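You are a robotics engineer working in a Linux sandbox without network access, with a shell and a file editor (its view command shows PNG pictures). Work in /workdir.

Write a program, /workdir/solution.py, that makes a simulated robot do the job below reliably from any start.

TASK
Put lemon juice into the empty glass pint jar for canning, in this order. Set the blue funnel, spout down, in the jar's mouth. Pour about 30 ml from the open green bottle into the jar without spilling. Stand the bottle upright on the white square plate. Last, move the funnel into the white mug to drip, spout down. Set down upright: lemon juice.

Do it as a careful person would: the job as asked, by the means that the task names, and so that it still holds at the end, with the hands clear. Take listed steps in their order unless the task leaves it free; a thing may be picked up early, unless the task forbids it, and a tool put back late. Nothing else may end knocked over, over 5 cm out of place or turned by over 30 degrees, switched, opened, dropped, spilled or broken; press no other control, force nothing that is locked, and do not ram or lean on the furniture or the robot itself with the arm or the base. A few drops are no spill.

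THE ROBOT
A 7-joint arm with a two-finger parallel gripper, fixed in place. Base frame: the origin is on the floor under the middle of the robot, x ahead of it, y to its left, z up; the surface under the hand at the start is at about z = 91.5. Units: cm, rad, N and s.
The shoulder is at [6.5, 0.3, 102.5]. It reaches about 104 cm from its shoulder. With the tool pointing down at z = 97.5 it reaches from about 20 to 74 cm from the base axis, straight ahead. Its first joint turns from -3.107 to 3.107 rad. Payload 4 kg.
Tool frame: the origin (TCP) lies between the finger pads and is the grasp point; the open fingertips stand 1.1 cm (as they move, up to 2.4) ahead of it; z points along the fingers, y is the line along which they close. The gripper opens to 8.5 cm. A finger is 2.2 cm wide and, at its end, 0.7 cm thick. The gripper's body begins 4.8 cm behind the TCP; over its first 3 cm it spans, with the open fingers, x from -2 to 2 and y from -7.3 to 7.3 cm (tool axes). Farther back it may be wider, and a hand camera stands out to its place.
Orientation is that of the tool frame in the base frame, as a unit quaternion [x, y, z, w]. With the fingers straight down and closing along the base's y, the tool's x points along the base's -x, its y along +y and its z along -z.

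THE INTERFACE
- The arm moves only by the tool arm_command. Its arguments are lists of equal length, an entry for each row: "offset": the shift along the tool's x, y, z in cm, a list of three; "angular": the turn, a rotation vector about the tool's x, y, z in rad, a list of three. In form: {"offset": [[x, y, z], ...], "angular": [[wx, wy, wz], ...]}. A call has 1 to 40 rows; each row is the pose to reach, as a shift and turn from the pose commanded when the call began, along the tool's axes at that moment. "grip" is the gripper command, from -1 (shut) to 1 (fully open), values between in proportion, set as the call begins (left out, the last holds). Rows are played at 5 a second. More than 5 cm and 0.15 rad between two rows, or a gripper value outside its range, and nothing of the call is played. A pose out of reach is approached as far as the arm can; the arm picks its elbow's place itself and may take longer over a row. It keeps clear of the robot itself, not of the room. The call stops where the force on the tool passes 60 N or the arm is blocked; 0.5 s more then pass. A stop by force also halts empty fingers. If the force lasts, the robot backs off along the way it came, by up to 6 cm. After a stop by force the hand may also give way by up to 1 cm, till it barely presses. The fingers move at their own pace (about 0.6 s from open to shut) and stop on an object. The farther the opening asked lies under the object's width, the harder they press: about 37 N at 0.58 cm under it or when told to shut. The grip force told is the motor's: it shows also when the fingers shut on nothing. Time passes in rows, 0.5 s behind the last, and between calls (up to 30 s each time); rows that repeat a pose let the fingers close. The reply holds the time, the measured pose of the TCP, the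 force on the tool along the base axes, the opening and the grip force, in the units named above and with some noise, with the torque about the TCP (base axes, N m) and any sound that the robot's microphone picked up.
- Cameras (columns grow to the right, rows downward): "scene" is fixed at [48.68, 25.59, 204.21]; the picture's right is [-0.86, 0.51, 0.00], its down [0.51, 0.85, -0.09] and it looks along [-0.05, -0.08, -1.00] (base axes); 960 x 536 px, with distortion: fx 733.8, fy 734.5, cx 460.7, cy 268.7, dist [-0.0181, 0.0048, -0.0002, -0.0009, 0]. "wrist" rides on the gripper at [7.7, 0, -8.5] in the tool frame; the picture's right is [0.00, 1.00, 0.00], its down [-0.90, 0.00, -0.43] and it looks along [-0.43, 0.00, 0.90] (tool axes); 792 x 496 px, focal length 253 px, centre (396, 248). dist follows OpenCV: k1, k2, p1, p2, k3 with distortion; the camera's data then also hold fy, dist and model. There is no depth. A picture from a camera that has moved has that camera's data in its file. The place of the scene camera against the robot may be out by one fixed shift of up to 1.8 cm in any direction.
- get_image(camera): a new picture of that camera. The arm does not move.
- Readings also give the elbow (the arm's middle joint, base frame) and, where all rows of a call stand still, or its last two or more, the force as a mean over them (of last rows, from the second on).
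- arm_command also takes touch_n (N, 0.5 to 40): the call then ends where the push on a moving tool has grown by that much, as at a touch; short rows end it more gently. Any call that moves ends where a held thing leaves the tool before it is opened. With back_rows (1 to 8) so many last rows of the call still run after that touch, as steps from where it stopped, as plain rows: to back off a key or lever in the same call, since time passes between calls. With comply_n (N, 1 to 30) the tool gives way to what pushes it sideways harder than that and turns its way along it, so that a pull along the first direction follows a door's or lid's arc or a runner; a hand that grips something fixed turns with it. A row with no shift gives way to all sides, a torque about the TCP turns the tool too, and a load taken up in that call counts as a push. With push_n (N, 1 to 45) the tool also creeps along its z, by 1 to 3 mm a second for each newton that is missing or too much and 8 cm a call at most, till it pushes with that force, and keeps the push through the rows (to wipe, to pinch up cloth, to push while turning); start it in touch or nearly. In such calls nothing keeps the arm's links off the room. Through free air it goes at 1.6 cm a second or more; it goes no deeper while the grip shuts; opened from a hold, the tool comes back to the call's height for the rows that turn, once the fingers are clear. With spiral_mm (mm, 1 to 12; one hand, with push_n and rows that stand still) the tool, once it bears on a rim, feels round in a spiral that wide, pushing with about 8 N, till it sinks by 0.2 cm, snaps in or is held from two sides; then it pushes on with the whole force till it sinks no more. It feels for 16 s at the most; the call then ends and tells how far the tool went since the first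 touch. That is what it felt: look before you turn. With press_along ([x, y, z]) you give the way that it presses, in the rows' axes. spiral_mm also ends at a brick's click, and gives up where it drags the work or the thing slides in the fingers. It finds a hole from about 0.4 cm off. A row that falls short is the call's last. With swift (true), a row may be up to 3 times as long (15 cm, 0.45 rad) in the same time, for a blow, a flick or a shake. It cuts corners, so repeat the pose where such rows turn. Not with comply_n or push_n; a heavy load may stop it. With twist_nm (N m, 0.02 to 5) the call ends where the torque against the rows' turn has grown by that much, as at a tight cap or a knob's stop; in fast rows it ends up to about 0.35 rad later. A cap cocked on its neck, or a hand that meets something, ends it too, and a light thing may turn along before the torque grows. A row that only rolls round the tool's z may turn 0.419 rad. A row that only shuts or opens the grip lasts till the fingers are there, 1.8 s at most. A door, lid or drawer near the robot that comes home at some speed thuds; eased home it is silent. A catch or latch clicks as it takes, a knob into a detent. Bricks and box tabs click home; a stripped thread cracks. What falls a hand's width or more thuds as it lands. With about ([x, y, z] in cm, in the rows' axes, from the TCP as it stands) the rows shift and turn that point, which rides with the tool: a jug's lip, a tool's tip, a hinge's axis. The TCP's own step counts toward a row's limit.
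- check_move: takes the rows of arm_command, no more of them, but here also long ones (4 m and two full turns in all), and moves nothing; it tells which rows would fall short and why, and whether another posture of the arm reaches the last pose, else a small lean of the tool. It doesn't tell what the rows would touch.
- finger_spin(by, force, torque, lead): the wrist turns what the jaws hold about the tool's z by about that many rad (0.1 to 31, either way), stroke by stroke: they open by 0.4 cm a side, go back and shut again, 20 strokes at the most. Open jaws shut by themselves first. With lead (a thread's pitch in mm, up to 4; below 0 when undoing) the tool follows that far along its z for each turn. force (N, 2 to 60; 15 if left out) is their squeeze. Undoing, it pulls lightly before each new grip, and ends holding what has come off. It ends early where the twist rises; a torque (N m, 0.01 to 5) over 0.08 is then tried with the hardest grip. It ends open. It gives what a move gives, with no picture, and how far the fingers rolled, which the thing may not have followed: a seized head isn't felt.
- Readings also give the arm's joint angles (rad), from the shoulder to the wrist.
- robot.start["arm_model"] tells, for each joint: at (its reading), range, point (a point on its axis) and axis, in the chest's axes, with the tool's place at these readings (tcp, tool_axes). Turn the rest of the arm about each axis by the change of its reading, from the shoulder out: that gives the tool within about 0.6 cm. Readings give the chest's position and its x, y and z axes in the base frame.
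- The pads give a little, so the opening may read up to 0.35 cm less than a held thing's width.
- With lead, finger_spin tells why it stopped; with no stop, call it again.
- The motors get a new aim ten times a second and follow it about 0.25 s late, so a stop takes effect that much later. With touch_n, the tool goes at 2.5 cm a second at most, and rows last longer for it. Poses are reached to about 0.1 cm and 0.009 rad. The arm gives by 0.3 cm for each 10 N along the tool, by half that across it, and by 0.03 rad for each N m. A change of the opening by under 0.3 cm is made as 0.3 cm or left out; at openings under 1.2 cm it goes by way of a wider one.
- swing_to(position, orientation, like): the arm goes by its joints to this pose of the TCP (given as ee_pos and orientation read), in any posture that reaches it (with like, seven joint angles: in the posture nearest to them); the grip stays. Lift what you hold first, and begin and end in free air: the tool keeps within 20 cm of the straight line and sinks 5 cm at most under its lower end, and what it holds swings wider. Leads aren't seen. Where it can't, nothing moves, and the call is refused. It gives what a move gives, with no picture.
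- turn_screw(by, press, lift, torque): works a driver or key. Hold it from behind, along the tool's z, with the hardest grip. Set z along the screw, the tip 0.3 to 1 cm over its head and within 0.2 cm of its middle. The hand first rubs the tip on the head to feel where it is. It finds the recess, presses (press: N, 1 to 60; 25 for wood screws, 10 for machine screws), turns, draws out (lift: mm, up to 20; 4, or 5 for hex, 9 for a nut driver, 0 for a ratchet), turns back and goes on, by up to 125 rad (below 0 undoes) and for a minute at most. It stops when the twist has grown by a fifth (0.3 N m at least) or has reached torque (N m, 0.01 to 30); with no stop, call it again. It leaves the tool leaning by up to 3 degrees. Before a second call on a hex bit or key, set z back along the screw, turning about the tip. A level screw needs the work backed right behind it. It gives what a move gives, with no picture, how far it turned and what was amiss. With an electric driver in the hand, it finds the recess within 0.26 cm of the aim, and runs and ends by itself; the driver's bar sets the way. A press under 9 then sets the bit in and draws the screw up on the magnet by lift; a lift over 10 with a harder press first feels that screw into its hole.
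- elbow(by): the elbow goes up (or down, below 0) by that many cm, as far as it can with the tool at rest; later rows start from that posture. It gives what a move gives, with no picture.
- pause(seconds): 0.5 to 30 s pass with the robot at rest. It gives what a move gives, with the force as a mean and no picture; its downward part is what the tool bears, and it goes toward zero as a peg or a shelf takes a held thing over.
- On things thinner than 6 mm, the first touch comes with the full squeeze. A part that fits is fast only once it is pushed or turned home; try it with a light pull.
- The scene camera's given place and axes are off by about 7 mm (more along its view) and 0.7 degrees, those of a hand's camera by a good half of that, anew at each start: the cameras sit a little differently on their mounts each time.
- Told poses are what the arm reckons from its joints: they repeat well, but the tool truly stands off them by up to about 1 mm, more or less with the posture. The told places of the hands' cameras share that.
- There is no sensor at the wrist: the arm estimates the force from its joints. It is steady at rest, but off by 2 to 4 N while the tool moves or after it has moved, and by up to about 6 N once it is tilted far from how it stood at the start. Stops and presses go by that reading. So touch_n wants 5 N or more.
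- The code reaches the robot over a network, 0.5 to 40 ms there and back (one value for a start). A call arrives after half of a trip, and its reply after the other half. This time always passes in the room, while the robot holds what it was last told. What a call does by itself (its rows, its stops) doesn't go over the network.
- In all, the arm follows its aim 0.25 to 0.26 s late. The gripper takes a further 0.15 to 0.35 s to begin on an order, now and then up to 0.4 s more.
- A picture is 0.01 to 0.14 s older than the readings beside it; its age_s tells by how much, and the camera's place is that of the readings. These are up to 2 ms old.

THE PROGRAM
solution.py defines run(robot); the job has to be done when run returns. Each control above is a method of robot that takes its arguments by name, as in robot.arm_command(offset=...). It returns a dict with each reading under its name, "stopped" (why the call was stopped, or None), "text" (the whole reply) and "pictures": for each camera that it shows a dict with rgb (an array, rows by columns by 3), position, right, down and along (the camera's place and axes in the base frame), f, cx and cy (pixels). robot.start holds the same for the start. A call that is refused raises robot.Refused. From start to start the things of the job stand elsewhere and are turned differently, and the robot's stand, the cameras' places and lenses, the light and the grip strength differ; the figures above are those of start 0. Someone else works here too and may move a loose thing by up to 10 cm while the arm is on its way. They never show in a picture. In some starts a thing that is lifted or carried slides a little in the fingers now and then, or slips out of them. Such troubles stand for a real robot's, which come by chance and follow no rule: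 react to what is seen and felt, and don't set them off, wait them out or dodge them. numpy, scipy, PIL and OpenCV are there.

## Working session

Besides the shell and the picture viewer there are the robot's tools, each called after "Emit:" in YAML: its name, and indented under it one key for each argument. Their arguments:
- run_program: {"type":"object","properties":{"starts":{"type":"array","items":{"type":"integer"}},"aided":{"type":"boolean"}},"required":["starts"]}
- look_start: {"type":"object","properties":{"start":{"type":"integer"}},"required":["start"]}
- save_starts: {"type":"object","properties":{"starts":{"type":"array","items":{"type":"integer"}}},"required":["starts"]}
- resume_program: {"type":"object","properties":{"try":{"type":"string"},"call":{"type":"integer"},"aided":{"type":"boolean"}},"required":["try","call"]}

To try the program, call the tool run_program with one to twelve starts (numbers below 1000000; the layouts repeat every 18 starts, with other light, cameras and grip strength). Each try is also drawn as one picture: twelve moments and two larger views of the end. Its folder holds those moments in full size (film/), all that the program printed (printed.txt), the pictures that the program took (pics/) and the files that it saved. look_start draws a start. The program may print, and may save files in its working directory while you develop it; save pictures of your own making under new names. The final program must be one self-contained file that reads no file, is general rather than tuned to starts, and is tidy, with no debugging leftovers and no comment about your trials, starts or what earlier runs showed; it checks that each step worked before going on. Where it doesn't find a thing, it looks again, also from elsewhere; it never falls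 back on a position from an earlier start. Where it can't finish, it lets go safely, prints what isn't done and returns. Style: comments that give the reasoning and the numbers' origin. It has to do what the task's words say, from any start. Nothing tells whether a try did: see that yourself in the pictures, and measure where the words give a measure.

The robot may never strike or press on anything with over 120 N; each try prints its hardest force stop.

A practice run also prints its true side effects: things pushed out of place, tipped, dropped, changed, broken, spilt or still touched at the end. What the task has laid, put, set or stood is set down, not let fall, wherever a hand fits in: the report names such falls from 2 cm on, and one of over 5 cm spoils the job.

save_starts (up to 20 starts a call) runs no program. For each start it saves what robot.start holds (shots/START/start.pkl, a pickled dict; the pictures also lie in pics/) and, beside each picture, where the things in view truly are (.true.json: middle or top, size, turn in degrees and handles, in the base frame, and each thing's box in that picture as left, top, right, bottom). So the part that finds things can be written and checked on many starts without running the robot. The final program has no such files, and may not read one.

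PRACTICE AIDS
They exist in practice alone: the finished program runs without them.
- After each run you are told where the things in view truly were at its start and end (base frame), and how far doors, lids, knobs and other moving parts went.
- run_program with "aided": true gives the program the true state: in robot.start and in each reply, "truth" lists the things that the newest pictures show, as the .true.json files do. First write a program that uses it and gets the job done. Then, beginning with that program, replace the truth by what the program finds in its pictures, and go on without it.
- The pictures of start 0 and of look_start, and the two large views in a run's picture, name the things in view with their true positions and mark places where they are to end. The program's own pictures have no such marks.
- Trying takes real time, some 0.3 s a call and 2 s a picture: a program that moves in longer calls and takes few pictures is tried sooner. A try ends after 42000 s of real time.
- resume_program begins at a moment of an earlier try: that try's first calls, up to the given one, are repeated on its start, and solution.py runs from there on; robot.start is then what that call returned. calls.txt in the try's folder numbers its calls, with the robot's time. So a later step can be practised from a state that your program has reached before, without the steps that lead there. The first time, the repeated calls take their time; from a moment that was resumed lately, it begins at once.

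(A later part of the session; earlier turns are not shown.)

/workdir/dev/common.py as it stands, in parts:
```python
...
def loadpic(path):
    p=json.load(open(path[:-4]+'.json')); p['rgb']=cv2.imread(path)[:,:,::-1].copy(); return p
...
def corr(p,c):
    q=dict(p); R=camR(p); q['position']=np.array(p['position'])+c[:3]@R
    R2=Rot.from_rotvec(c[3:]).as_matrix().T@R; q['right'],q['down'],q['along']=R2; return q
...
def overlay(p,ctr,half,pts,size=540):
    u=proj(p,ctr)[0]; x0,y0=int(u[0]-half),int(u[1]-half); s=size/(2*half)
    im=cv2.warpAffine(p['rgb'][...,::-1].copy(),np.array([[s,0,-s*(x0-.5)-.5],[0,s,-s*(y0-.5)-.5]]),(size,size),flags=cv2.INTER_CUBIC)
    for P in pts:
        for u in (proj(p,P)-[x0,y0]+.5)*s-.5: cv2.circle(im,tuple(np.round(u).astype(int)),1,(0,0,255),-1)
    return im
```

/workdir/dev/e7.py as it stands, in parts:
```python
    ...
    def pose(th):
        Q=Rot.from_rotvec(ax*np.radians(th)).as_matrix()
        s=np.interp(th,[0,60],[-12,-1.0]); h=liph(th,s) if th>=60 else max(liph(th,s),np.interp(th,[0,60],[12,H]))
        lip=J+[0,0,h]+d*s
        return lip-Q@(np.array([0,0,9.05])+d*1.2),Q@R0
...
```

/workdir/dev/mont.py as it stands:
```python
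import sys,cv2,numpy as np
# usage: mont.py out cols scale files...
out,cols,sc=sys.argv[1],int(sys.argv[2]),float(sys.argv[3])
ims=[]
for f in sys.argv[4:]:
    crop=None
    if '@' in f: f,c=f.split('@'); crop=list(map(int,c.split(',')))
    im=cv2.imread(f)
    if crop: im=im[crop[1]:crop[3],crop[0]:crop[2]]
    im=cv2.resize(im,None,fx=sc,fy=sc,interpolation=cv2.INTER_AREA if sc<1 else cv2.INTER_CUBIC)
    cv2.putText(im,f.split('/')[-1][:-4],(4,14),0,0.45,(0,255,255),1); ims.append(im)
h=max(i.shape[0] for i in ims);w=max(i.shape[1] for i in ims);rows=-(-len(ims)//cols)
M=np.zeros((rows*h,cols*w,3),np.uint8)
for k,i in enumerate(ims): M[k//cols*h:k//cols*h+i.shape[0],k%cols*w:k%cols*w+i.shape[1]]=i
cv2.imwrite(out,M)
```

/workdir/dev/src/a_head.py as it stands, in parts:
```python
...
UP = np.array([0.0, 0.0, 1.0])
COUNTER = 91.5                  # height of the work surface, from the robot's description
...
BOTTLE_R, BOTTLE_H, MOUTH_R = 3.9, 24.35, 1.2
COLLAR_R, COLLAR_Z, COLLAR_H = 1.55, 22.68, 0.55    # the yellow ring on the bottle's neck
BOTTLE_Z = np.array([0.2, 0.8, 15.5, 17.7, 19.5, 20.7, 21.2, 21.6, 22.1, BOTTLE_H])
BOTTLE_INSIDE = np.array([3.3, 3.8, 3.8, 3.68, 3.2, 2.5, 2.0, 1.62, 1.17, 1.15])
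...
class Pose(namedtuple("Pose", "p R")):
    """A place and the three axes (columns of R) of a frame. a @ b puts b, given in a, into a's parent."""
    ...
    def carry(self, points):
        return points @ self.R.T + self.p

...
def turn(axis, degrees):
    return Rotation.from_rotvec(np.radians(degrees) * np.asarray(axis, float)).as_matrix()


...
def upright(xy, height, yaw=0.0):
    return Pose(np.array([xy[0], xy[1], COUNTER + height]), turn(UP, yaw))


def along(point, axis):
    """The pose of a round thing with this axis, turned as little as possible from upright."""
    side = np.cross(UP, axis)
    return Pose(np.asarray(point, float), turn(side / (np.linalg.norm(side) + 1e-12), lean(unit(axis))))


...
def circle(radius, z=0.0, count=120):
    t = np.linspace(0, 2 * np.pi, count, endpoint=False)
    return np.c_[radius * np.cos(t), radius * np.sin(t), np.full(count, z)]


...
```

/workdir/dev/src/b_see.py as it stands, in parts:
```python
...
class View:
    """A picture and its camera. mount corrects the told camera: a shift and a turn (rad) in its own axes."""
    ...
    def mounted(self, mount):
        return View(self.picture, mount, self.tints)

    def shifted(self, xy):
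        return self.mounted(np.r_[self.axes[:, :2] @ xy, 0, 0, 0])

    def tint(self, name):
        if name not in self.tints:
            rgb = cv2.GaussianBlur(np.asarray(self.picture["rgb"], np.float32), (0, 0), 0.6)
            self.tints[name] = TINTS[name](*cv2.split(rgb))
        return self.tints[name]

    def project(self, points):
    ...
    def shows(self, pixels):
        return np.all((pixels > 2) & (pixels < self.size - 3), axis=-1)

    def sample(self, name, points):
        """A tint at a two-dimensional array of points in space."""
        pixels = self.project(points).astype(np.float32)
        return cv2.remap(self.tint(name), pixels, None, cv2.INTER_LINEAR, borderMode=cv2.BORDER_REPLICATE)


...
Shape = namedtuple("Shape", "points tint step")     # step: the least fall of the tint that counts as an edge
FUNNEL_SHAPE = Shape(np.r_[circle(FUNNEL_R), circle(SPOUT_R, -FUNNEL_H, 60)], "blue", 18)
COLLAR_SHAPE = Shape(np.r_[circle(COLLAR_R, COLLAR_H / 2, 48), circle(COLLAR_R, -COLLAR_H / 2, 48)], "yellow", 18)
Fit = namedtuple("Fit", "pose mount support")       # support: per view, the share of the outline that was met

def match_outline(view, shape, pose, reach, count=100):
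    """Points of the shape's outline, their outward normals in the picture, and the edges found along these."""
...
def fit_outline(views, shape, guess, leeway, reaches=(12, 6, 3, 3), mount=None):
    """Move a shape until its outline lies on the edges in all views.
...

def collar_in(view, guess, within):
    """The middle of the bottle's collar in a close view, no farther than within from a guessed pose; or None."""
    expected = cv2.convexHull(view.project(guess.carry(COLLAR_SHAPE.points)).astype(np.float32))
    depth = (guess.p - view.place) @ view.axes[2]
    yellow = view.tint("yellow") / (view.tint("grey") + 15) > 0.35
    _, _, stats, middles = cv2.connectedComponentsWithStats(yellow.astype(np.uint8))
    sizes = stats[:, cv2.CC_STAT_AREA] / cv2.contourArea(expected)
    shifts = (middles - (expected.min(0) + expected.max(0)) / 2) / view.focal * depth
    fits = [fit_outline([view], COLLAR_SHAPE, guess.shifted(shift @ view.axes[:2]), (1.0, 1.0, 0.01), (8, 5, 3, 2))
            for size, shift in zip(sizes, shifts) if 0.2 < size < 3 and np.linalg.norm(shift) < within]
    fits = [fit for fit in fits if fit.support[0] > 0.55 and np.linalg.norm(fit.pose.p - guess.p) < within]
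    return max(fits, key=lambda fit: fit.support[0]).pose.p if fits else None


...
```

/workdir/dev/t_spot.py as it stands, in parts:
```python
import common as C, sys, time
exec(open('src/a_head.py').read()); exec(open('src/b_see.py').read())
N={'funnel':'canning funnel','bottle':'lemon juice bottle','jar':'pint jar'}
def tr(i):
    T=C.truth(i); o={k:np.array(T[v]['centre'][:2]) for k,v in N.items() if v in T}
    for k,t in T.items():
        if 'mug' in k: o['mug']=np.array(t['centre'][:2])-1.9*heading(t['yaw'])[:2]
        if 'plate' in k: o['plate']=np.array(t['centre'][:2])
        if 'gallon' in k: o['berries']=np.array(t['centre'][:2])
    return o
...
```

View /tmp/m.png

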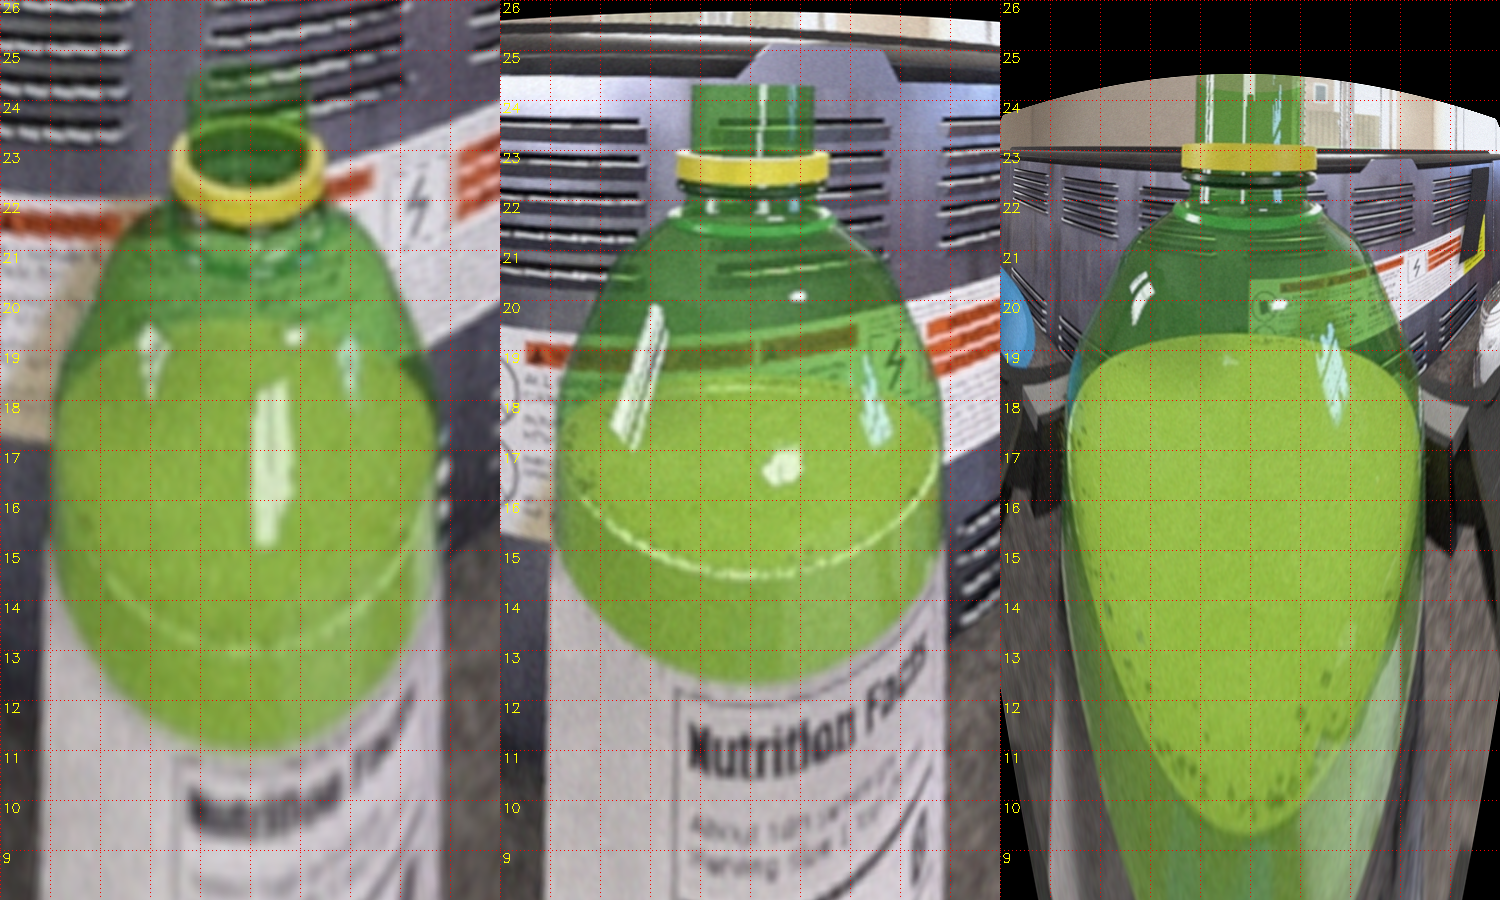

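```bash
cd /workdir/dev; grep -E "^(grip|lift|near|at)" ../runs/003_start14/printed.txt | cut -c1-140; head -20 ../runs/005_start14/printed.txt | cut -c1-200; grep -n "grip" e4.py e5.py e6.py e3.py | cut -c1-200; python mont.py /tmp/m.png 3 1 ../runs/003_start14/pics/031_wrist.png@200,0,600,496 ../runs/003_start14/pics/035_wrist.png@200,0,600,496 ../runs/005_start14/pics/179_wrist.png@200,0,600,496
```

```text
grip 7.5 [50.56, -8.24, 96.65] [0.4, 0.2, 1.2] [0.43, 0.23, 1.2] [-0.07, -0.17, 0.08] 0.43 31.4 [-1.241, 1.096, -1.489, 1.539, 0.468, 1.258,
lift 10.1 [50.66, -8.14, 114.73] [0.1, 0.0, 0.1] None [0.0, -0.11, -0.17] 0.43 31.6 [-1.168, 0.885, -1.611, 1.15, 0.304, 1.641, 2.756]
at 32.1 [61.03, 23.74, 105.55] [-0.6, 1.1, 1.5] [-0.45, 1.1, 1.5] [-0.02, -0.21, -0.05] 8.5 0.0 [-0.798, 1.101, -1.292, 1.794, -0.74, 0.377,
grip 33.9 [60.99, 23.69, 105.59] [-2.3, 0.1, 2.4] [-1.5, 0.51, 1.88] [0.13, -0.26, -0.06] 7.29 15.2 [-0.799, 1.101, -1.293, 1.796, -0.74, 0.
lift 39.0 [61.07, 23.87, 110.43] [0.2, 1.1, -6.9] [0.08, 1.1, -6.83] [-0.13, -0.08, -0.22] 7.29 14.4 [-0.801, 0.974, -1.288, 1.749, -0.777, 
near 45.2 [52.58, 12.17, 109.47] [-1.9, 0.2, -7.3] [-1.75, 0.2, -7.36] [0.01, -0.27, -0.2] 7.29 14.6 [-0.981, 1.011, -1.192, 1.583, -0.508, 
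[(0, [53.8, 12.3, 109.6]), (10, [53.9, 12.3, 109.1]), (20, [53.9, 12.3, 109.0]), (30, [53.7, 12.3, 109.1]), (40, [53.4, 12.3, 109.5]), (50, [52.8, 12.3, 110.1]), (60, [52.0, 12.3, 110.9]), (70, [52.5,
6.98 32.8
73 73.46 [(55.0, -6.2), (56.1, -6.25), (57.1, -6.26), (58.2, -6.24), (59.2, -6.24), (60.2, -6.24), (61.3, -6.25), (62.3, -6.25), (63.4, -6.25)] 
  up 69.5 [-0.89, 1.5, -7.28] 0.2
74 74.46 [(74.4, -6.2), (75.5, -6.61), (76.5, -6.61), (77.6, -6.57), (78.6, -6.57), (79.7, -6.59), (80.7, -6.6), (81.8, -6.62), (82.8, -6.58)] 
  up 88.9 [-0.82, 0.18, -6.89] 0.06
75 75.23 [(93.7, -6.9), (94.8, -6.46), (95.8, -6.47), (96.8, -6.47), (97.9, -6.47), (98.9, -6.5), (99.9, -6.5), (101.0, -6.49), (102.0, -6.51)] 
  up 108.2 [-0.74, 1.21, -6.96] 0.38
76 75.95 [(113.0, -6.3), (114.1, -6.3), (115.1, -6.28), (116.1, -6.25), (117.2, -6.24), (118.2, -6.23), (119.2, -6.23), (120.3, -6.23), (121.3, -6.22)] 
  up 127.5 [-0.04, 0.77, -6.59] 0.35
77 77.11 [(137.5, -7.4), (138.6, -7.25), (139.7, -7.2), (140.7, -7.22), (141.7, -7.18), (142.8, -7.2), (143.8, -7.22), (144.8, -7.19), (145.9, -7.19)] 
  up 152.0 [-0.21, 0.98, -7.23] 0.27
78 78.22 [(156.8, -8.0), (157.8, -8.04), (158.9, -7.99), (159.9, -7.94), (161.0, -7.93), (162.0, -7.89), (163.0, -7.84), (164.1, -7.8), (165.1, -7.78)] 
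  up 171.2 [0.17, 0.72, -6.69] 0.31
80 80.14 [(176.1, -6.3), (177.2, -6.31), (178.3, -6.26), (179.3, -6.2), (180.3, -6.17), (181.4, -6.15), (182.4, -6.14), (183.5, -6.12), (184.5, -6.1)] 
  up 190.6 [0.03, 0.58, -6.79] 0.43
83 83.18 [(195.4, -6.8), (196.4, -6.78), (197.5, -6.61), (198.5, -6.51), (199.6, -6.41), (200.6, -6.37), (201.6, -6.34), (202.7, -6.27), (203.7, -6.22)] 
  up 209.8 [-0.86, 0.79, -4.74] 0.2
e4.py:19:    a.grip(-1,3); a.move(*pose(0),step=1); a.s=robot.pause(seconds=2); a.pic(); print(a.s['opening'],a.s['grip_force'])
e5.py:19:    a.grip(-1,3); a.move(*pose(0),step=1); a.s=robot.pause(seconds=2); a.pic(); print(a.s['opening'],a.s['grip_force'])
e5.py:26:    R=frame(30,12); a.move([70.3,-1.7,109],R,step=1.5,astep=.06); a.move([70.3,-1.7,105.5],step=.4,touch_n=6); print(a.s['text']); a.grip(1,3); a.pic()
e6.py:19:    a.grip(-1,3); a.move(*pose(0),step=1); a.s=robot.pause(seconds=2); a.pic(); print(a.s['opening'],a.s['grip_force'])
e3.py:2:    o=a.s; print(tag,o['time'],o['ee_pos'],o.get('mean force'),o['ft_torque'],o['opening'],o['grip_force'],o.get('sound',''))
```

View /tmp/m.png

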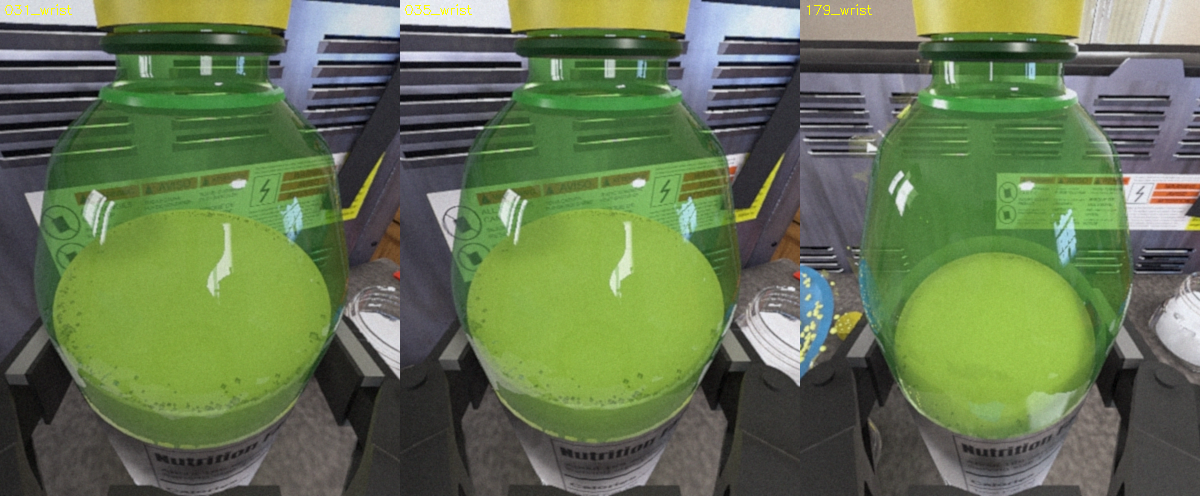

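```bash
cd /workdir/dev; python - <<'E'
s=open('src/b_see.py').read()
a=s.index('def collar_in')
s=s[:a]+'''def collar_in(view, guess, within, squash=1.0):
    """The middle of the bottle's collar in a close view, no farther than within from a guessed pose; or None.

    The soft bottle narrows in the grip, from foot to neck: squash scales it along the guess's y.
    """
    shape = COLLAR_SHAPE._replace(points=COLLAR_SHAPE.points * [1, squash, 1])
    expected = cv2.convexHull(view.project(guess.carry(shape.points)).astype(np.float32))
    depth = (guess.p - view.place) @ view.axes[2]
    yellow = view.tint("yellow") / (view.tint("grey") + 15) > 0.35
    _, _, stats, middles = cv2.connectedComponentsWithStats(yellow.astype(np.uint8))
    sizes = stats[:, cv2.CC_STAT_AREA] / cv2.contourArea(expected)
    shifts = (middles - (expected.min(0) + expected.max(0)) / 2) / view.focal * depth
    fits = [fit_outline([view], shape, guess.shifted(shift @ view.axes[:2]), (1.0, 1.0, 0.01), (12, 8, 5, 3))
            for size, shift in zip(sizes, shifts) if 0.2 < size < 3 and np.linalg.norm(shift) < within]
    fits = [fit for fit in fits if fit.support[0] > 0.55 and np.linalg.norm(fit.pose.p - guess.p) < within]
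    return max(fits, key=lambda fit: fit.support[0]).pose.p if fits else None


def bottle_in_hand(view, guess, squash):
    """The pose of the held bottle's foot, from its collar and the top edge of its label; or None.

    The guess has x along the fingers and y across them. The flat pads let the bottle turn only about y.
    """
    collar = collar_in(view, guess @ Pose(COLLAR_Z * UP, np.eye(3)), 3.0, squash)
    if collar is None:
        return None
    edge = circle(BOTTLE_R, LABEL_TOP - COLLAR_Z) * [1, squash, 1]
    edge = edge[edge[:, 0] < -0.7 * BOTTLE_R]

    def pitched(degrees):
        return Pose(collar, guess.R @ turn([0, 1, 0], degrees))

    def contrast(degrees):
        above, below = view.sample("green", pitched(degrees).carry(edge + np.array([0.12, -0.12])[:, None, None] * UP))
        return np.mean(np.clip(above, 0, 70) - np.clip(below, 0, 70))

    pitch = summit(contrast, np.arange(-15, 15, 0.1), least=15)
    return None if pitch is None else pitched(pitch) @ Pose(-COLLAR_Z * UP, np.eye(3))


def juice_level(view, bottle, squash):
    """The height of the juice over the foot of the upright bottle, or None.

    The far edge of the surface is used, because the label can hide the near one.
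    """
    level_axes = along(bottle.p, bottle.R[:, 2]).R.T @ bottle.R
    arc = circle(1.0) * [1, squash, 1]
    arc = arc[arc[:, 0] > 0.4] @ level_axes.T

    def contrast(level):
        edge = bottle.carry(level * UP) + arc * np.interp(level, BOTTLE_Z, BOTTLE_INSIDE)
        juice, wall = view.sample("juice", edge + np.array([-0.1, 0.1])[:, None, None] * UP)
        return np.mean(np.clip(juice - wall, -40, 40))

    return summit(contrast, np.arange(9.0, 20.0, 0.01), least=8)


def summit(function, values, least):
    """The middle of a function's highest peak over the values, or None if that stays under least."""
    heights = np.array([function(value) for value in values])
    best = np.argmax(heights)
    if heights[best] < least:
        return None
    weights = np.clip(heights - 0.5 * heights[best], 0, None)
    hills = np.cumsum(weights == 0)
    return float(np.average(values, weights=weights * (hills == hills[best])))


'''
open('src/b_see.py','w').write(s)
s=open('src/a_head.py').read()
s=s.replace("COLLAR_R, COLLAR_Z, COLLAR_H = 1.55, 22.68, 0.55    # the yellow ring on the bottle's neck\n","COLLAR_R, COLLAR_Z, COLLAR_H = 1.53, 22.7, 0.57     # the yellow ring on the bottle's neck\nLABEL_TOP = 15.25\n")
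open('src/a_head.py','w').write(s)
E
cat > /tmp/t.py <<'E'
import sys,glob; sys.path.insert(0,'/workdir/dev')
from t_spot import *
T=tr(14); L=lambda n,r='003':View(C.loadpic(f'../runs/{r}_start14/pics/{n}_wrist.png'))
M=np.array([-0.008,-0.001,1.49,-0.011,0.002,0.007])
for n in ['025','028']:
    c=collar_in(L(n).mounted(M),upright(T['bottle'],COLLAR_Z),2); print(n,c if c is None else c-[*T['bottle'],COUNTER])
out=[]; k=6.98/7.8
for run,names,pitch,h in [('008',['036','055','074'],5,15.3)]:
    fs=sorted(glob.glob(f'../runs/{run}_start14/pics/*_wrist.png'))
    for f in fs:
        v=View(C.loadpic(f))
        if abs(v.axes[0,2])>.03 or (names and f[-13:-10] not in names): continue
        R=v.axes.T@np.array([[0,1,0],[-.902,0,-.431],[-.431,0,.902]]); p=v.place-R@[7.7,0,-8.5]; v=v.mounted(M)
        b=bottle_in_hand(v,Pose(p-h*UP,turn(UP,90)),k); lev=juice_level(v,b,k)
        print(f[-13:-10],b.carry(COLLAR_Z*UP)-p,b.R[:,2],round(lev,3))
        S=[1,k,1]; out.append(C.overlay(C.corr(v.picture,M),b.carry(17*UP),230,[b.carry(COLLAR_SHAPE.points*S+COLLAR_Z*UP),b.carry(circle(3.9,LABEL_TOP)*S)[40:80],b.carry(circle(np.interp(lev,BOTTLE_Z,BOTTLE_INSIDE),lev)*S)[::2]]))
cv2.imwrite('/tmp/m.png',np.hstack(out))
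E
python /tmp/t.py
```

```text
025 [-0.061 -0.039 22.723]
028 NoneTraceback (most recent call last):
  File "/tmp/t.py", line 14, in <module>
    b=bottle_in_hand(v,Pose(p-h*UP,turn(UP,90)),k); lev=juice_level(v,b,k)
                                                        ~~~~~~~~~~~^^^^^^^
  File "<string>", line 316, in juice_level
AttributeError: 'NoneType' object has no attribute 'p'
```

View /tmp/m.png

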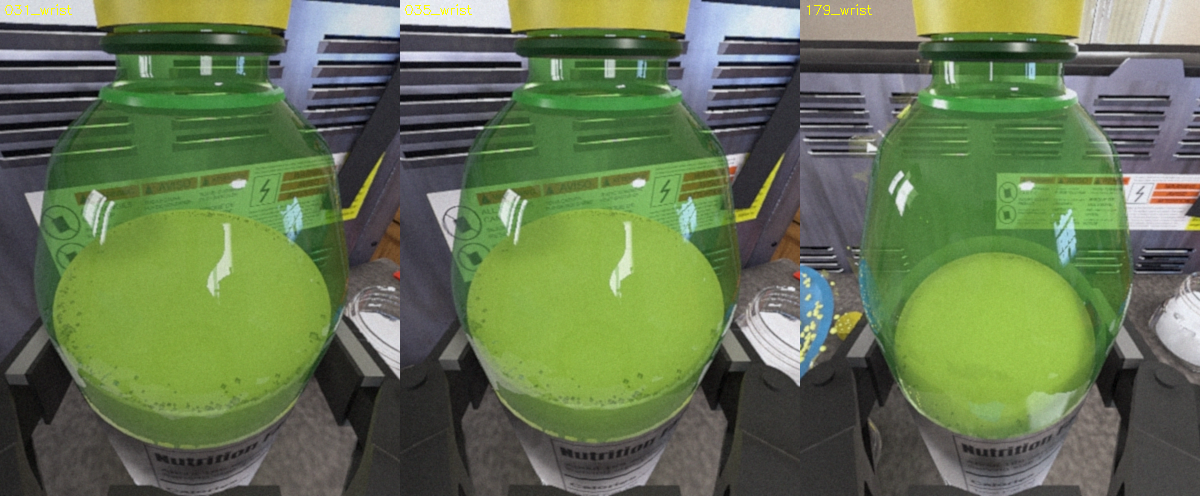

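```bash
cd /workdir/dev; cat > /tmp/t2.py <<'E'
import sys,glob; sys.path.insert(0,'/workdir/dev')
from t_spot import *
T=tr(14); L=lambda n,r='003':View(C.loadpic(f'../runs/{r}_start14/pics/{n}_wrist.png'))
M=np.array([-0.008,-0.001,1.49,-0.011,0.002,0.007]); out=[]
for v,g,k in [(L('028'),upright(T['bottle'],COLLAR_Z),1),(L('036','008'),Pose(np.array([53.85,12.4,95.45+22.9]),turn(UP,90)),.895)]:
    v=v.mounted(M); sh=COLLAR_SHAPE._replace(points=COLLAR_SHAPE.points*[1,k,1]); f=fit_outline([v],sh,g,(1,1,.01),(12,8,5,3)); print(f.pose.p-g.p,f.support)
    P,N,E=match_outline(v,sh,g,5); u=v.project(g.p); x0,y0=int(u[0]-80),int(u[1]-35)
    im=cv2.resize(np.clip(v.tint('yellow')[y0:y0+70,x0:x0+160]+100,0,255).astype(np.uint8),None,fx=5,fy=5); im=cv2.cvtColor(im,cv2.COLOR_GRAY2BGR)
    for q,c in((E,(0,0,255)),(v.project(g.carry(P)),(255,0,0))):
        for e in (q-[x0,y0]+.5)*5: cv2.circle(im,tuple(e.astype(int)),2,c,-1)
    out.append(im); print(v.picture['rgb'][int(u[1])+2,int(u[0])-28:int(u[0])+29:14].tolist())
cv2.imwrite('/tmp/m.png',np.hstack(out))
E
python /tmp/t2.py
```

```text
[ 1.924  3.798 -0.49 ] [0.54]
[[183, 171, 61], [214, 206, 76], [217, 208, 74], [216, 206, 73], [210, 198, 64]]
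[-0.353  1.735 -0.033] [0.8]
[[185, 173, 55], [175, 165, 48], [187, 177, 62], [182, 173, 52], [189, 176, 80]]
```

View /tmp/m.png

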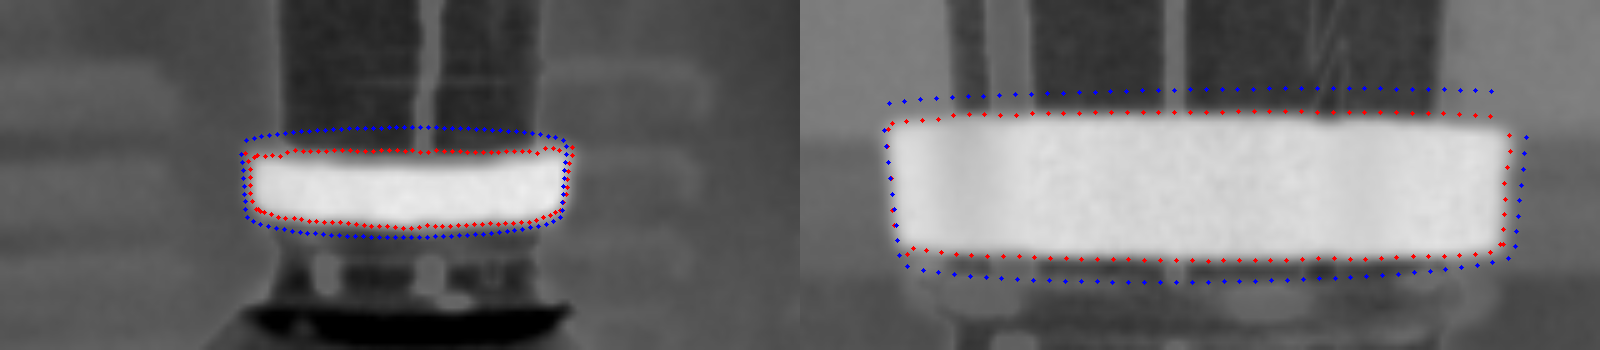

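```bash
cd /workdir/dev; python - <<'E'
s=open('src/b_see.py').read()
a=s.index('def collar_in'); b=s.index('def bottle_in_hand')
s=s[:a]+'''def collar_in(view, guess, within, squash=1.0):
    """The middle of the bottle's collar in a close view, no farther than within from a guessed pose; or None.

    Its left, right and lower ends in the picture fix it; the neck hides its far side.
    The soft bottle narrows in the grip, from foot to neck: squash scales it along the guess's y.
    """
    band = np.r_[circle(COLLAR_R, COLLAR_H / 2), circle(COLLAR_R, -COLLAR_H / 2)] * [1, squash, 1] @ guess.R.T
    tint = view.tint("yellow")

    def ends(middle):
        pixels = view.project(middle + band)
        return np.r_[pixels[:, 0].min(), pixels.max(0)]

    def edge(profile, index):
        """Where a profile steps, to a part of a pixel, near the given index."""
        steps = abs(np.diff(profile[index - 4:index + 4]))
        return index - 3.5 + np.average(np.arange(7), weights=np.clip(steps - 0.25 * steps.max(), 0, None) + 1e-9)

    found = []
    _, _, blobs, _ = cv2.connectedComponentsWithStats((tint > 0.35 * (view.tint("grey") + 15)).astype(np.uint8))
    for x, y, w, h, area in blobs[1:]:
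        if area > 40 and h < 1.3 * w and view.shows(np.array([[x - 2, y + h - 2], [x + w + 2, y + h + 2]])).all():
            across, down = tint[y:y + h].max(0), tint[:, x + 2 * w // 5:x + 3 * w // 5 + 1].mean(1)
            seen = np.array([edge(across, x), edge(across, x + w), edge(down, y + h)])
            found.append(least_squares(lambda middle, seen=seen: ends(middle) - seen, guess.p, max_nfev=20).x)
    best = min(found, key=lambda middle: np.linalg.norm(middle - guess.p), default=None)
    return best if best is not None and np.linalg.norm(best - guess.p) < within else None


'''+s[b:]
s=s.replace('''COLLAR_SHAPE = Shape(np.r_[circle(COLLAR_R, COLLAR_H / 2, 48), circle(COLLAR_R, -COLLAR_H / 2, 48)], "yellow", 18)
''','')
open('src/b_see.py','w').write(s)
s=open('src/a_head.py').read()
s=s.replace("1.53, 22.7, 0.57 ","1.50, 22.7, 0.48 ")
open('src/a_head.py','w').write(s)
E
sed -i 's/COLLAR_SHAPE.points\*S/circle(COLLAR_R,-.24,40)*S/' /tmp/t.py; python /tmp/t.py
```

```text
025 [-0.019  0.054 22.604]
028 [ 0.069  0.041 22.722]
036 [0.091 0.197 7.582] [0.    0.002 1.   ] 16.961
055 [0.01  0.178 7.571] [0.    0.002 1.   ] 16.816
074 [-0.003  0.177  7.572] [0.    0.002 1.   ] 16.25
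```

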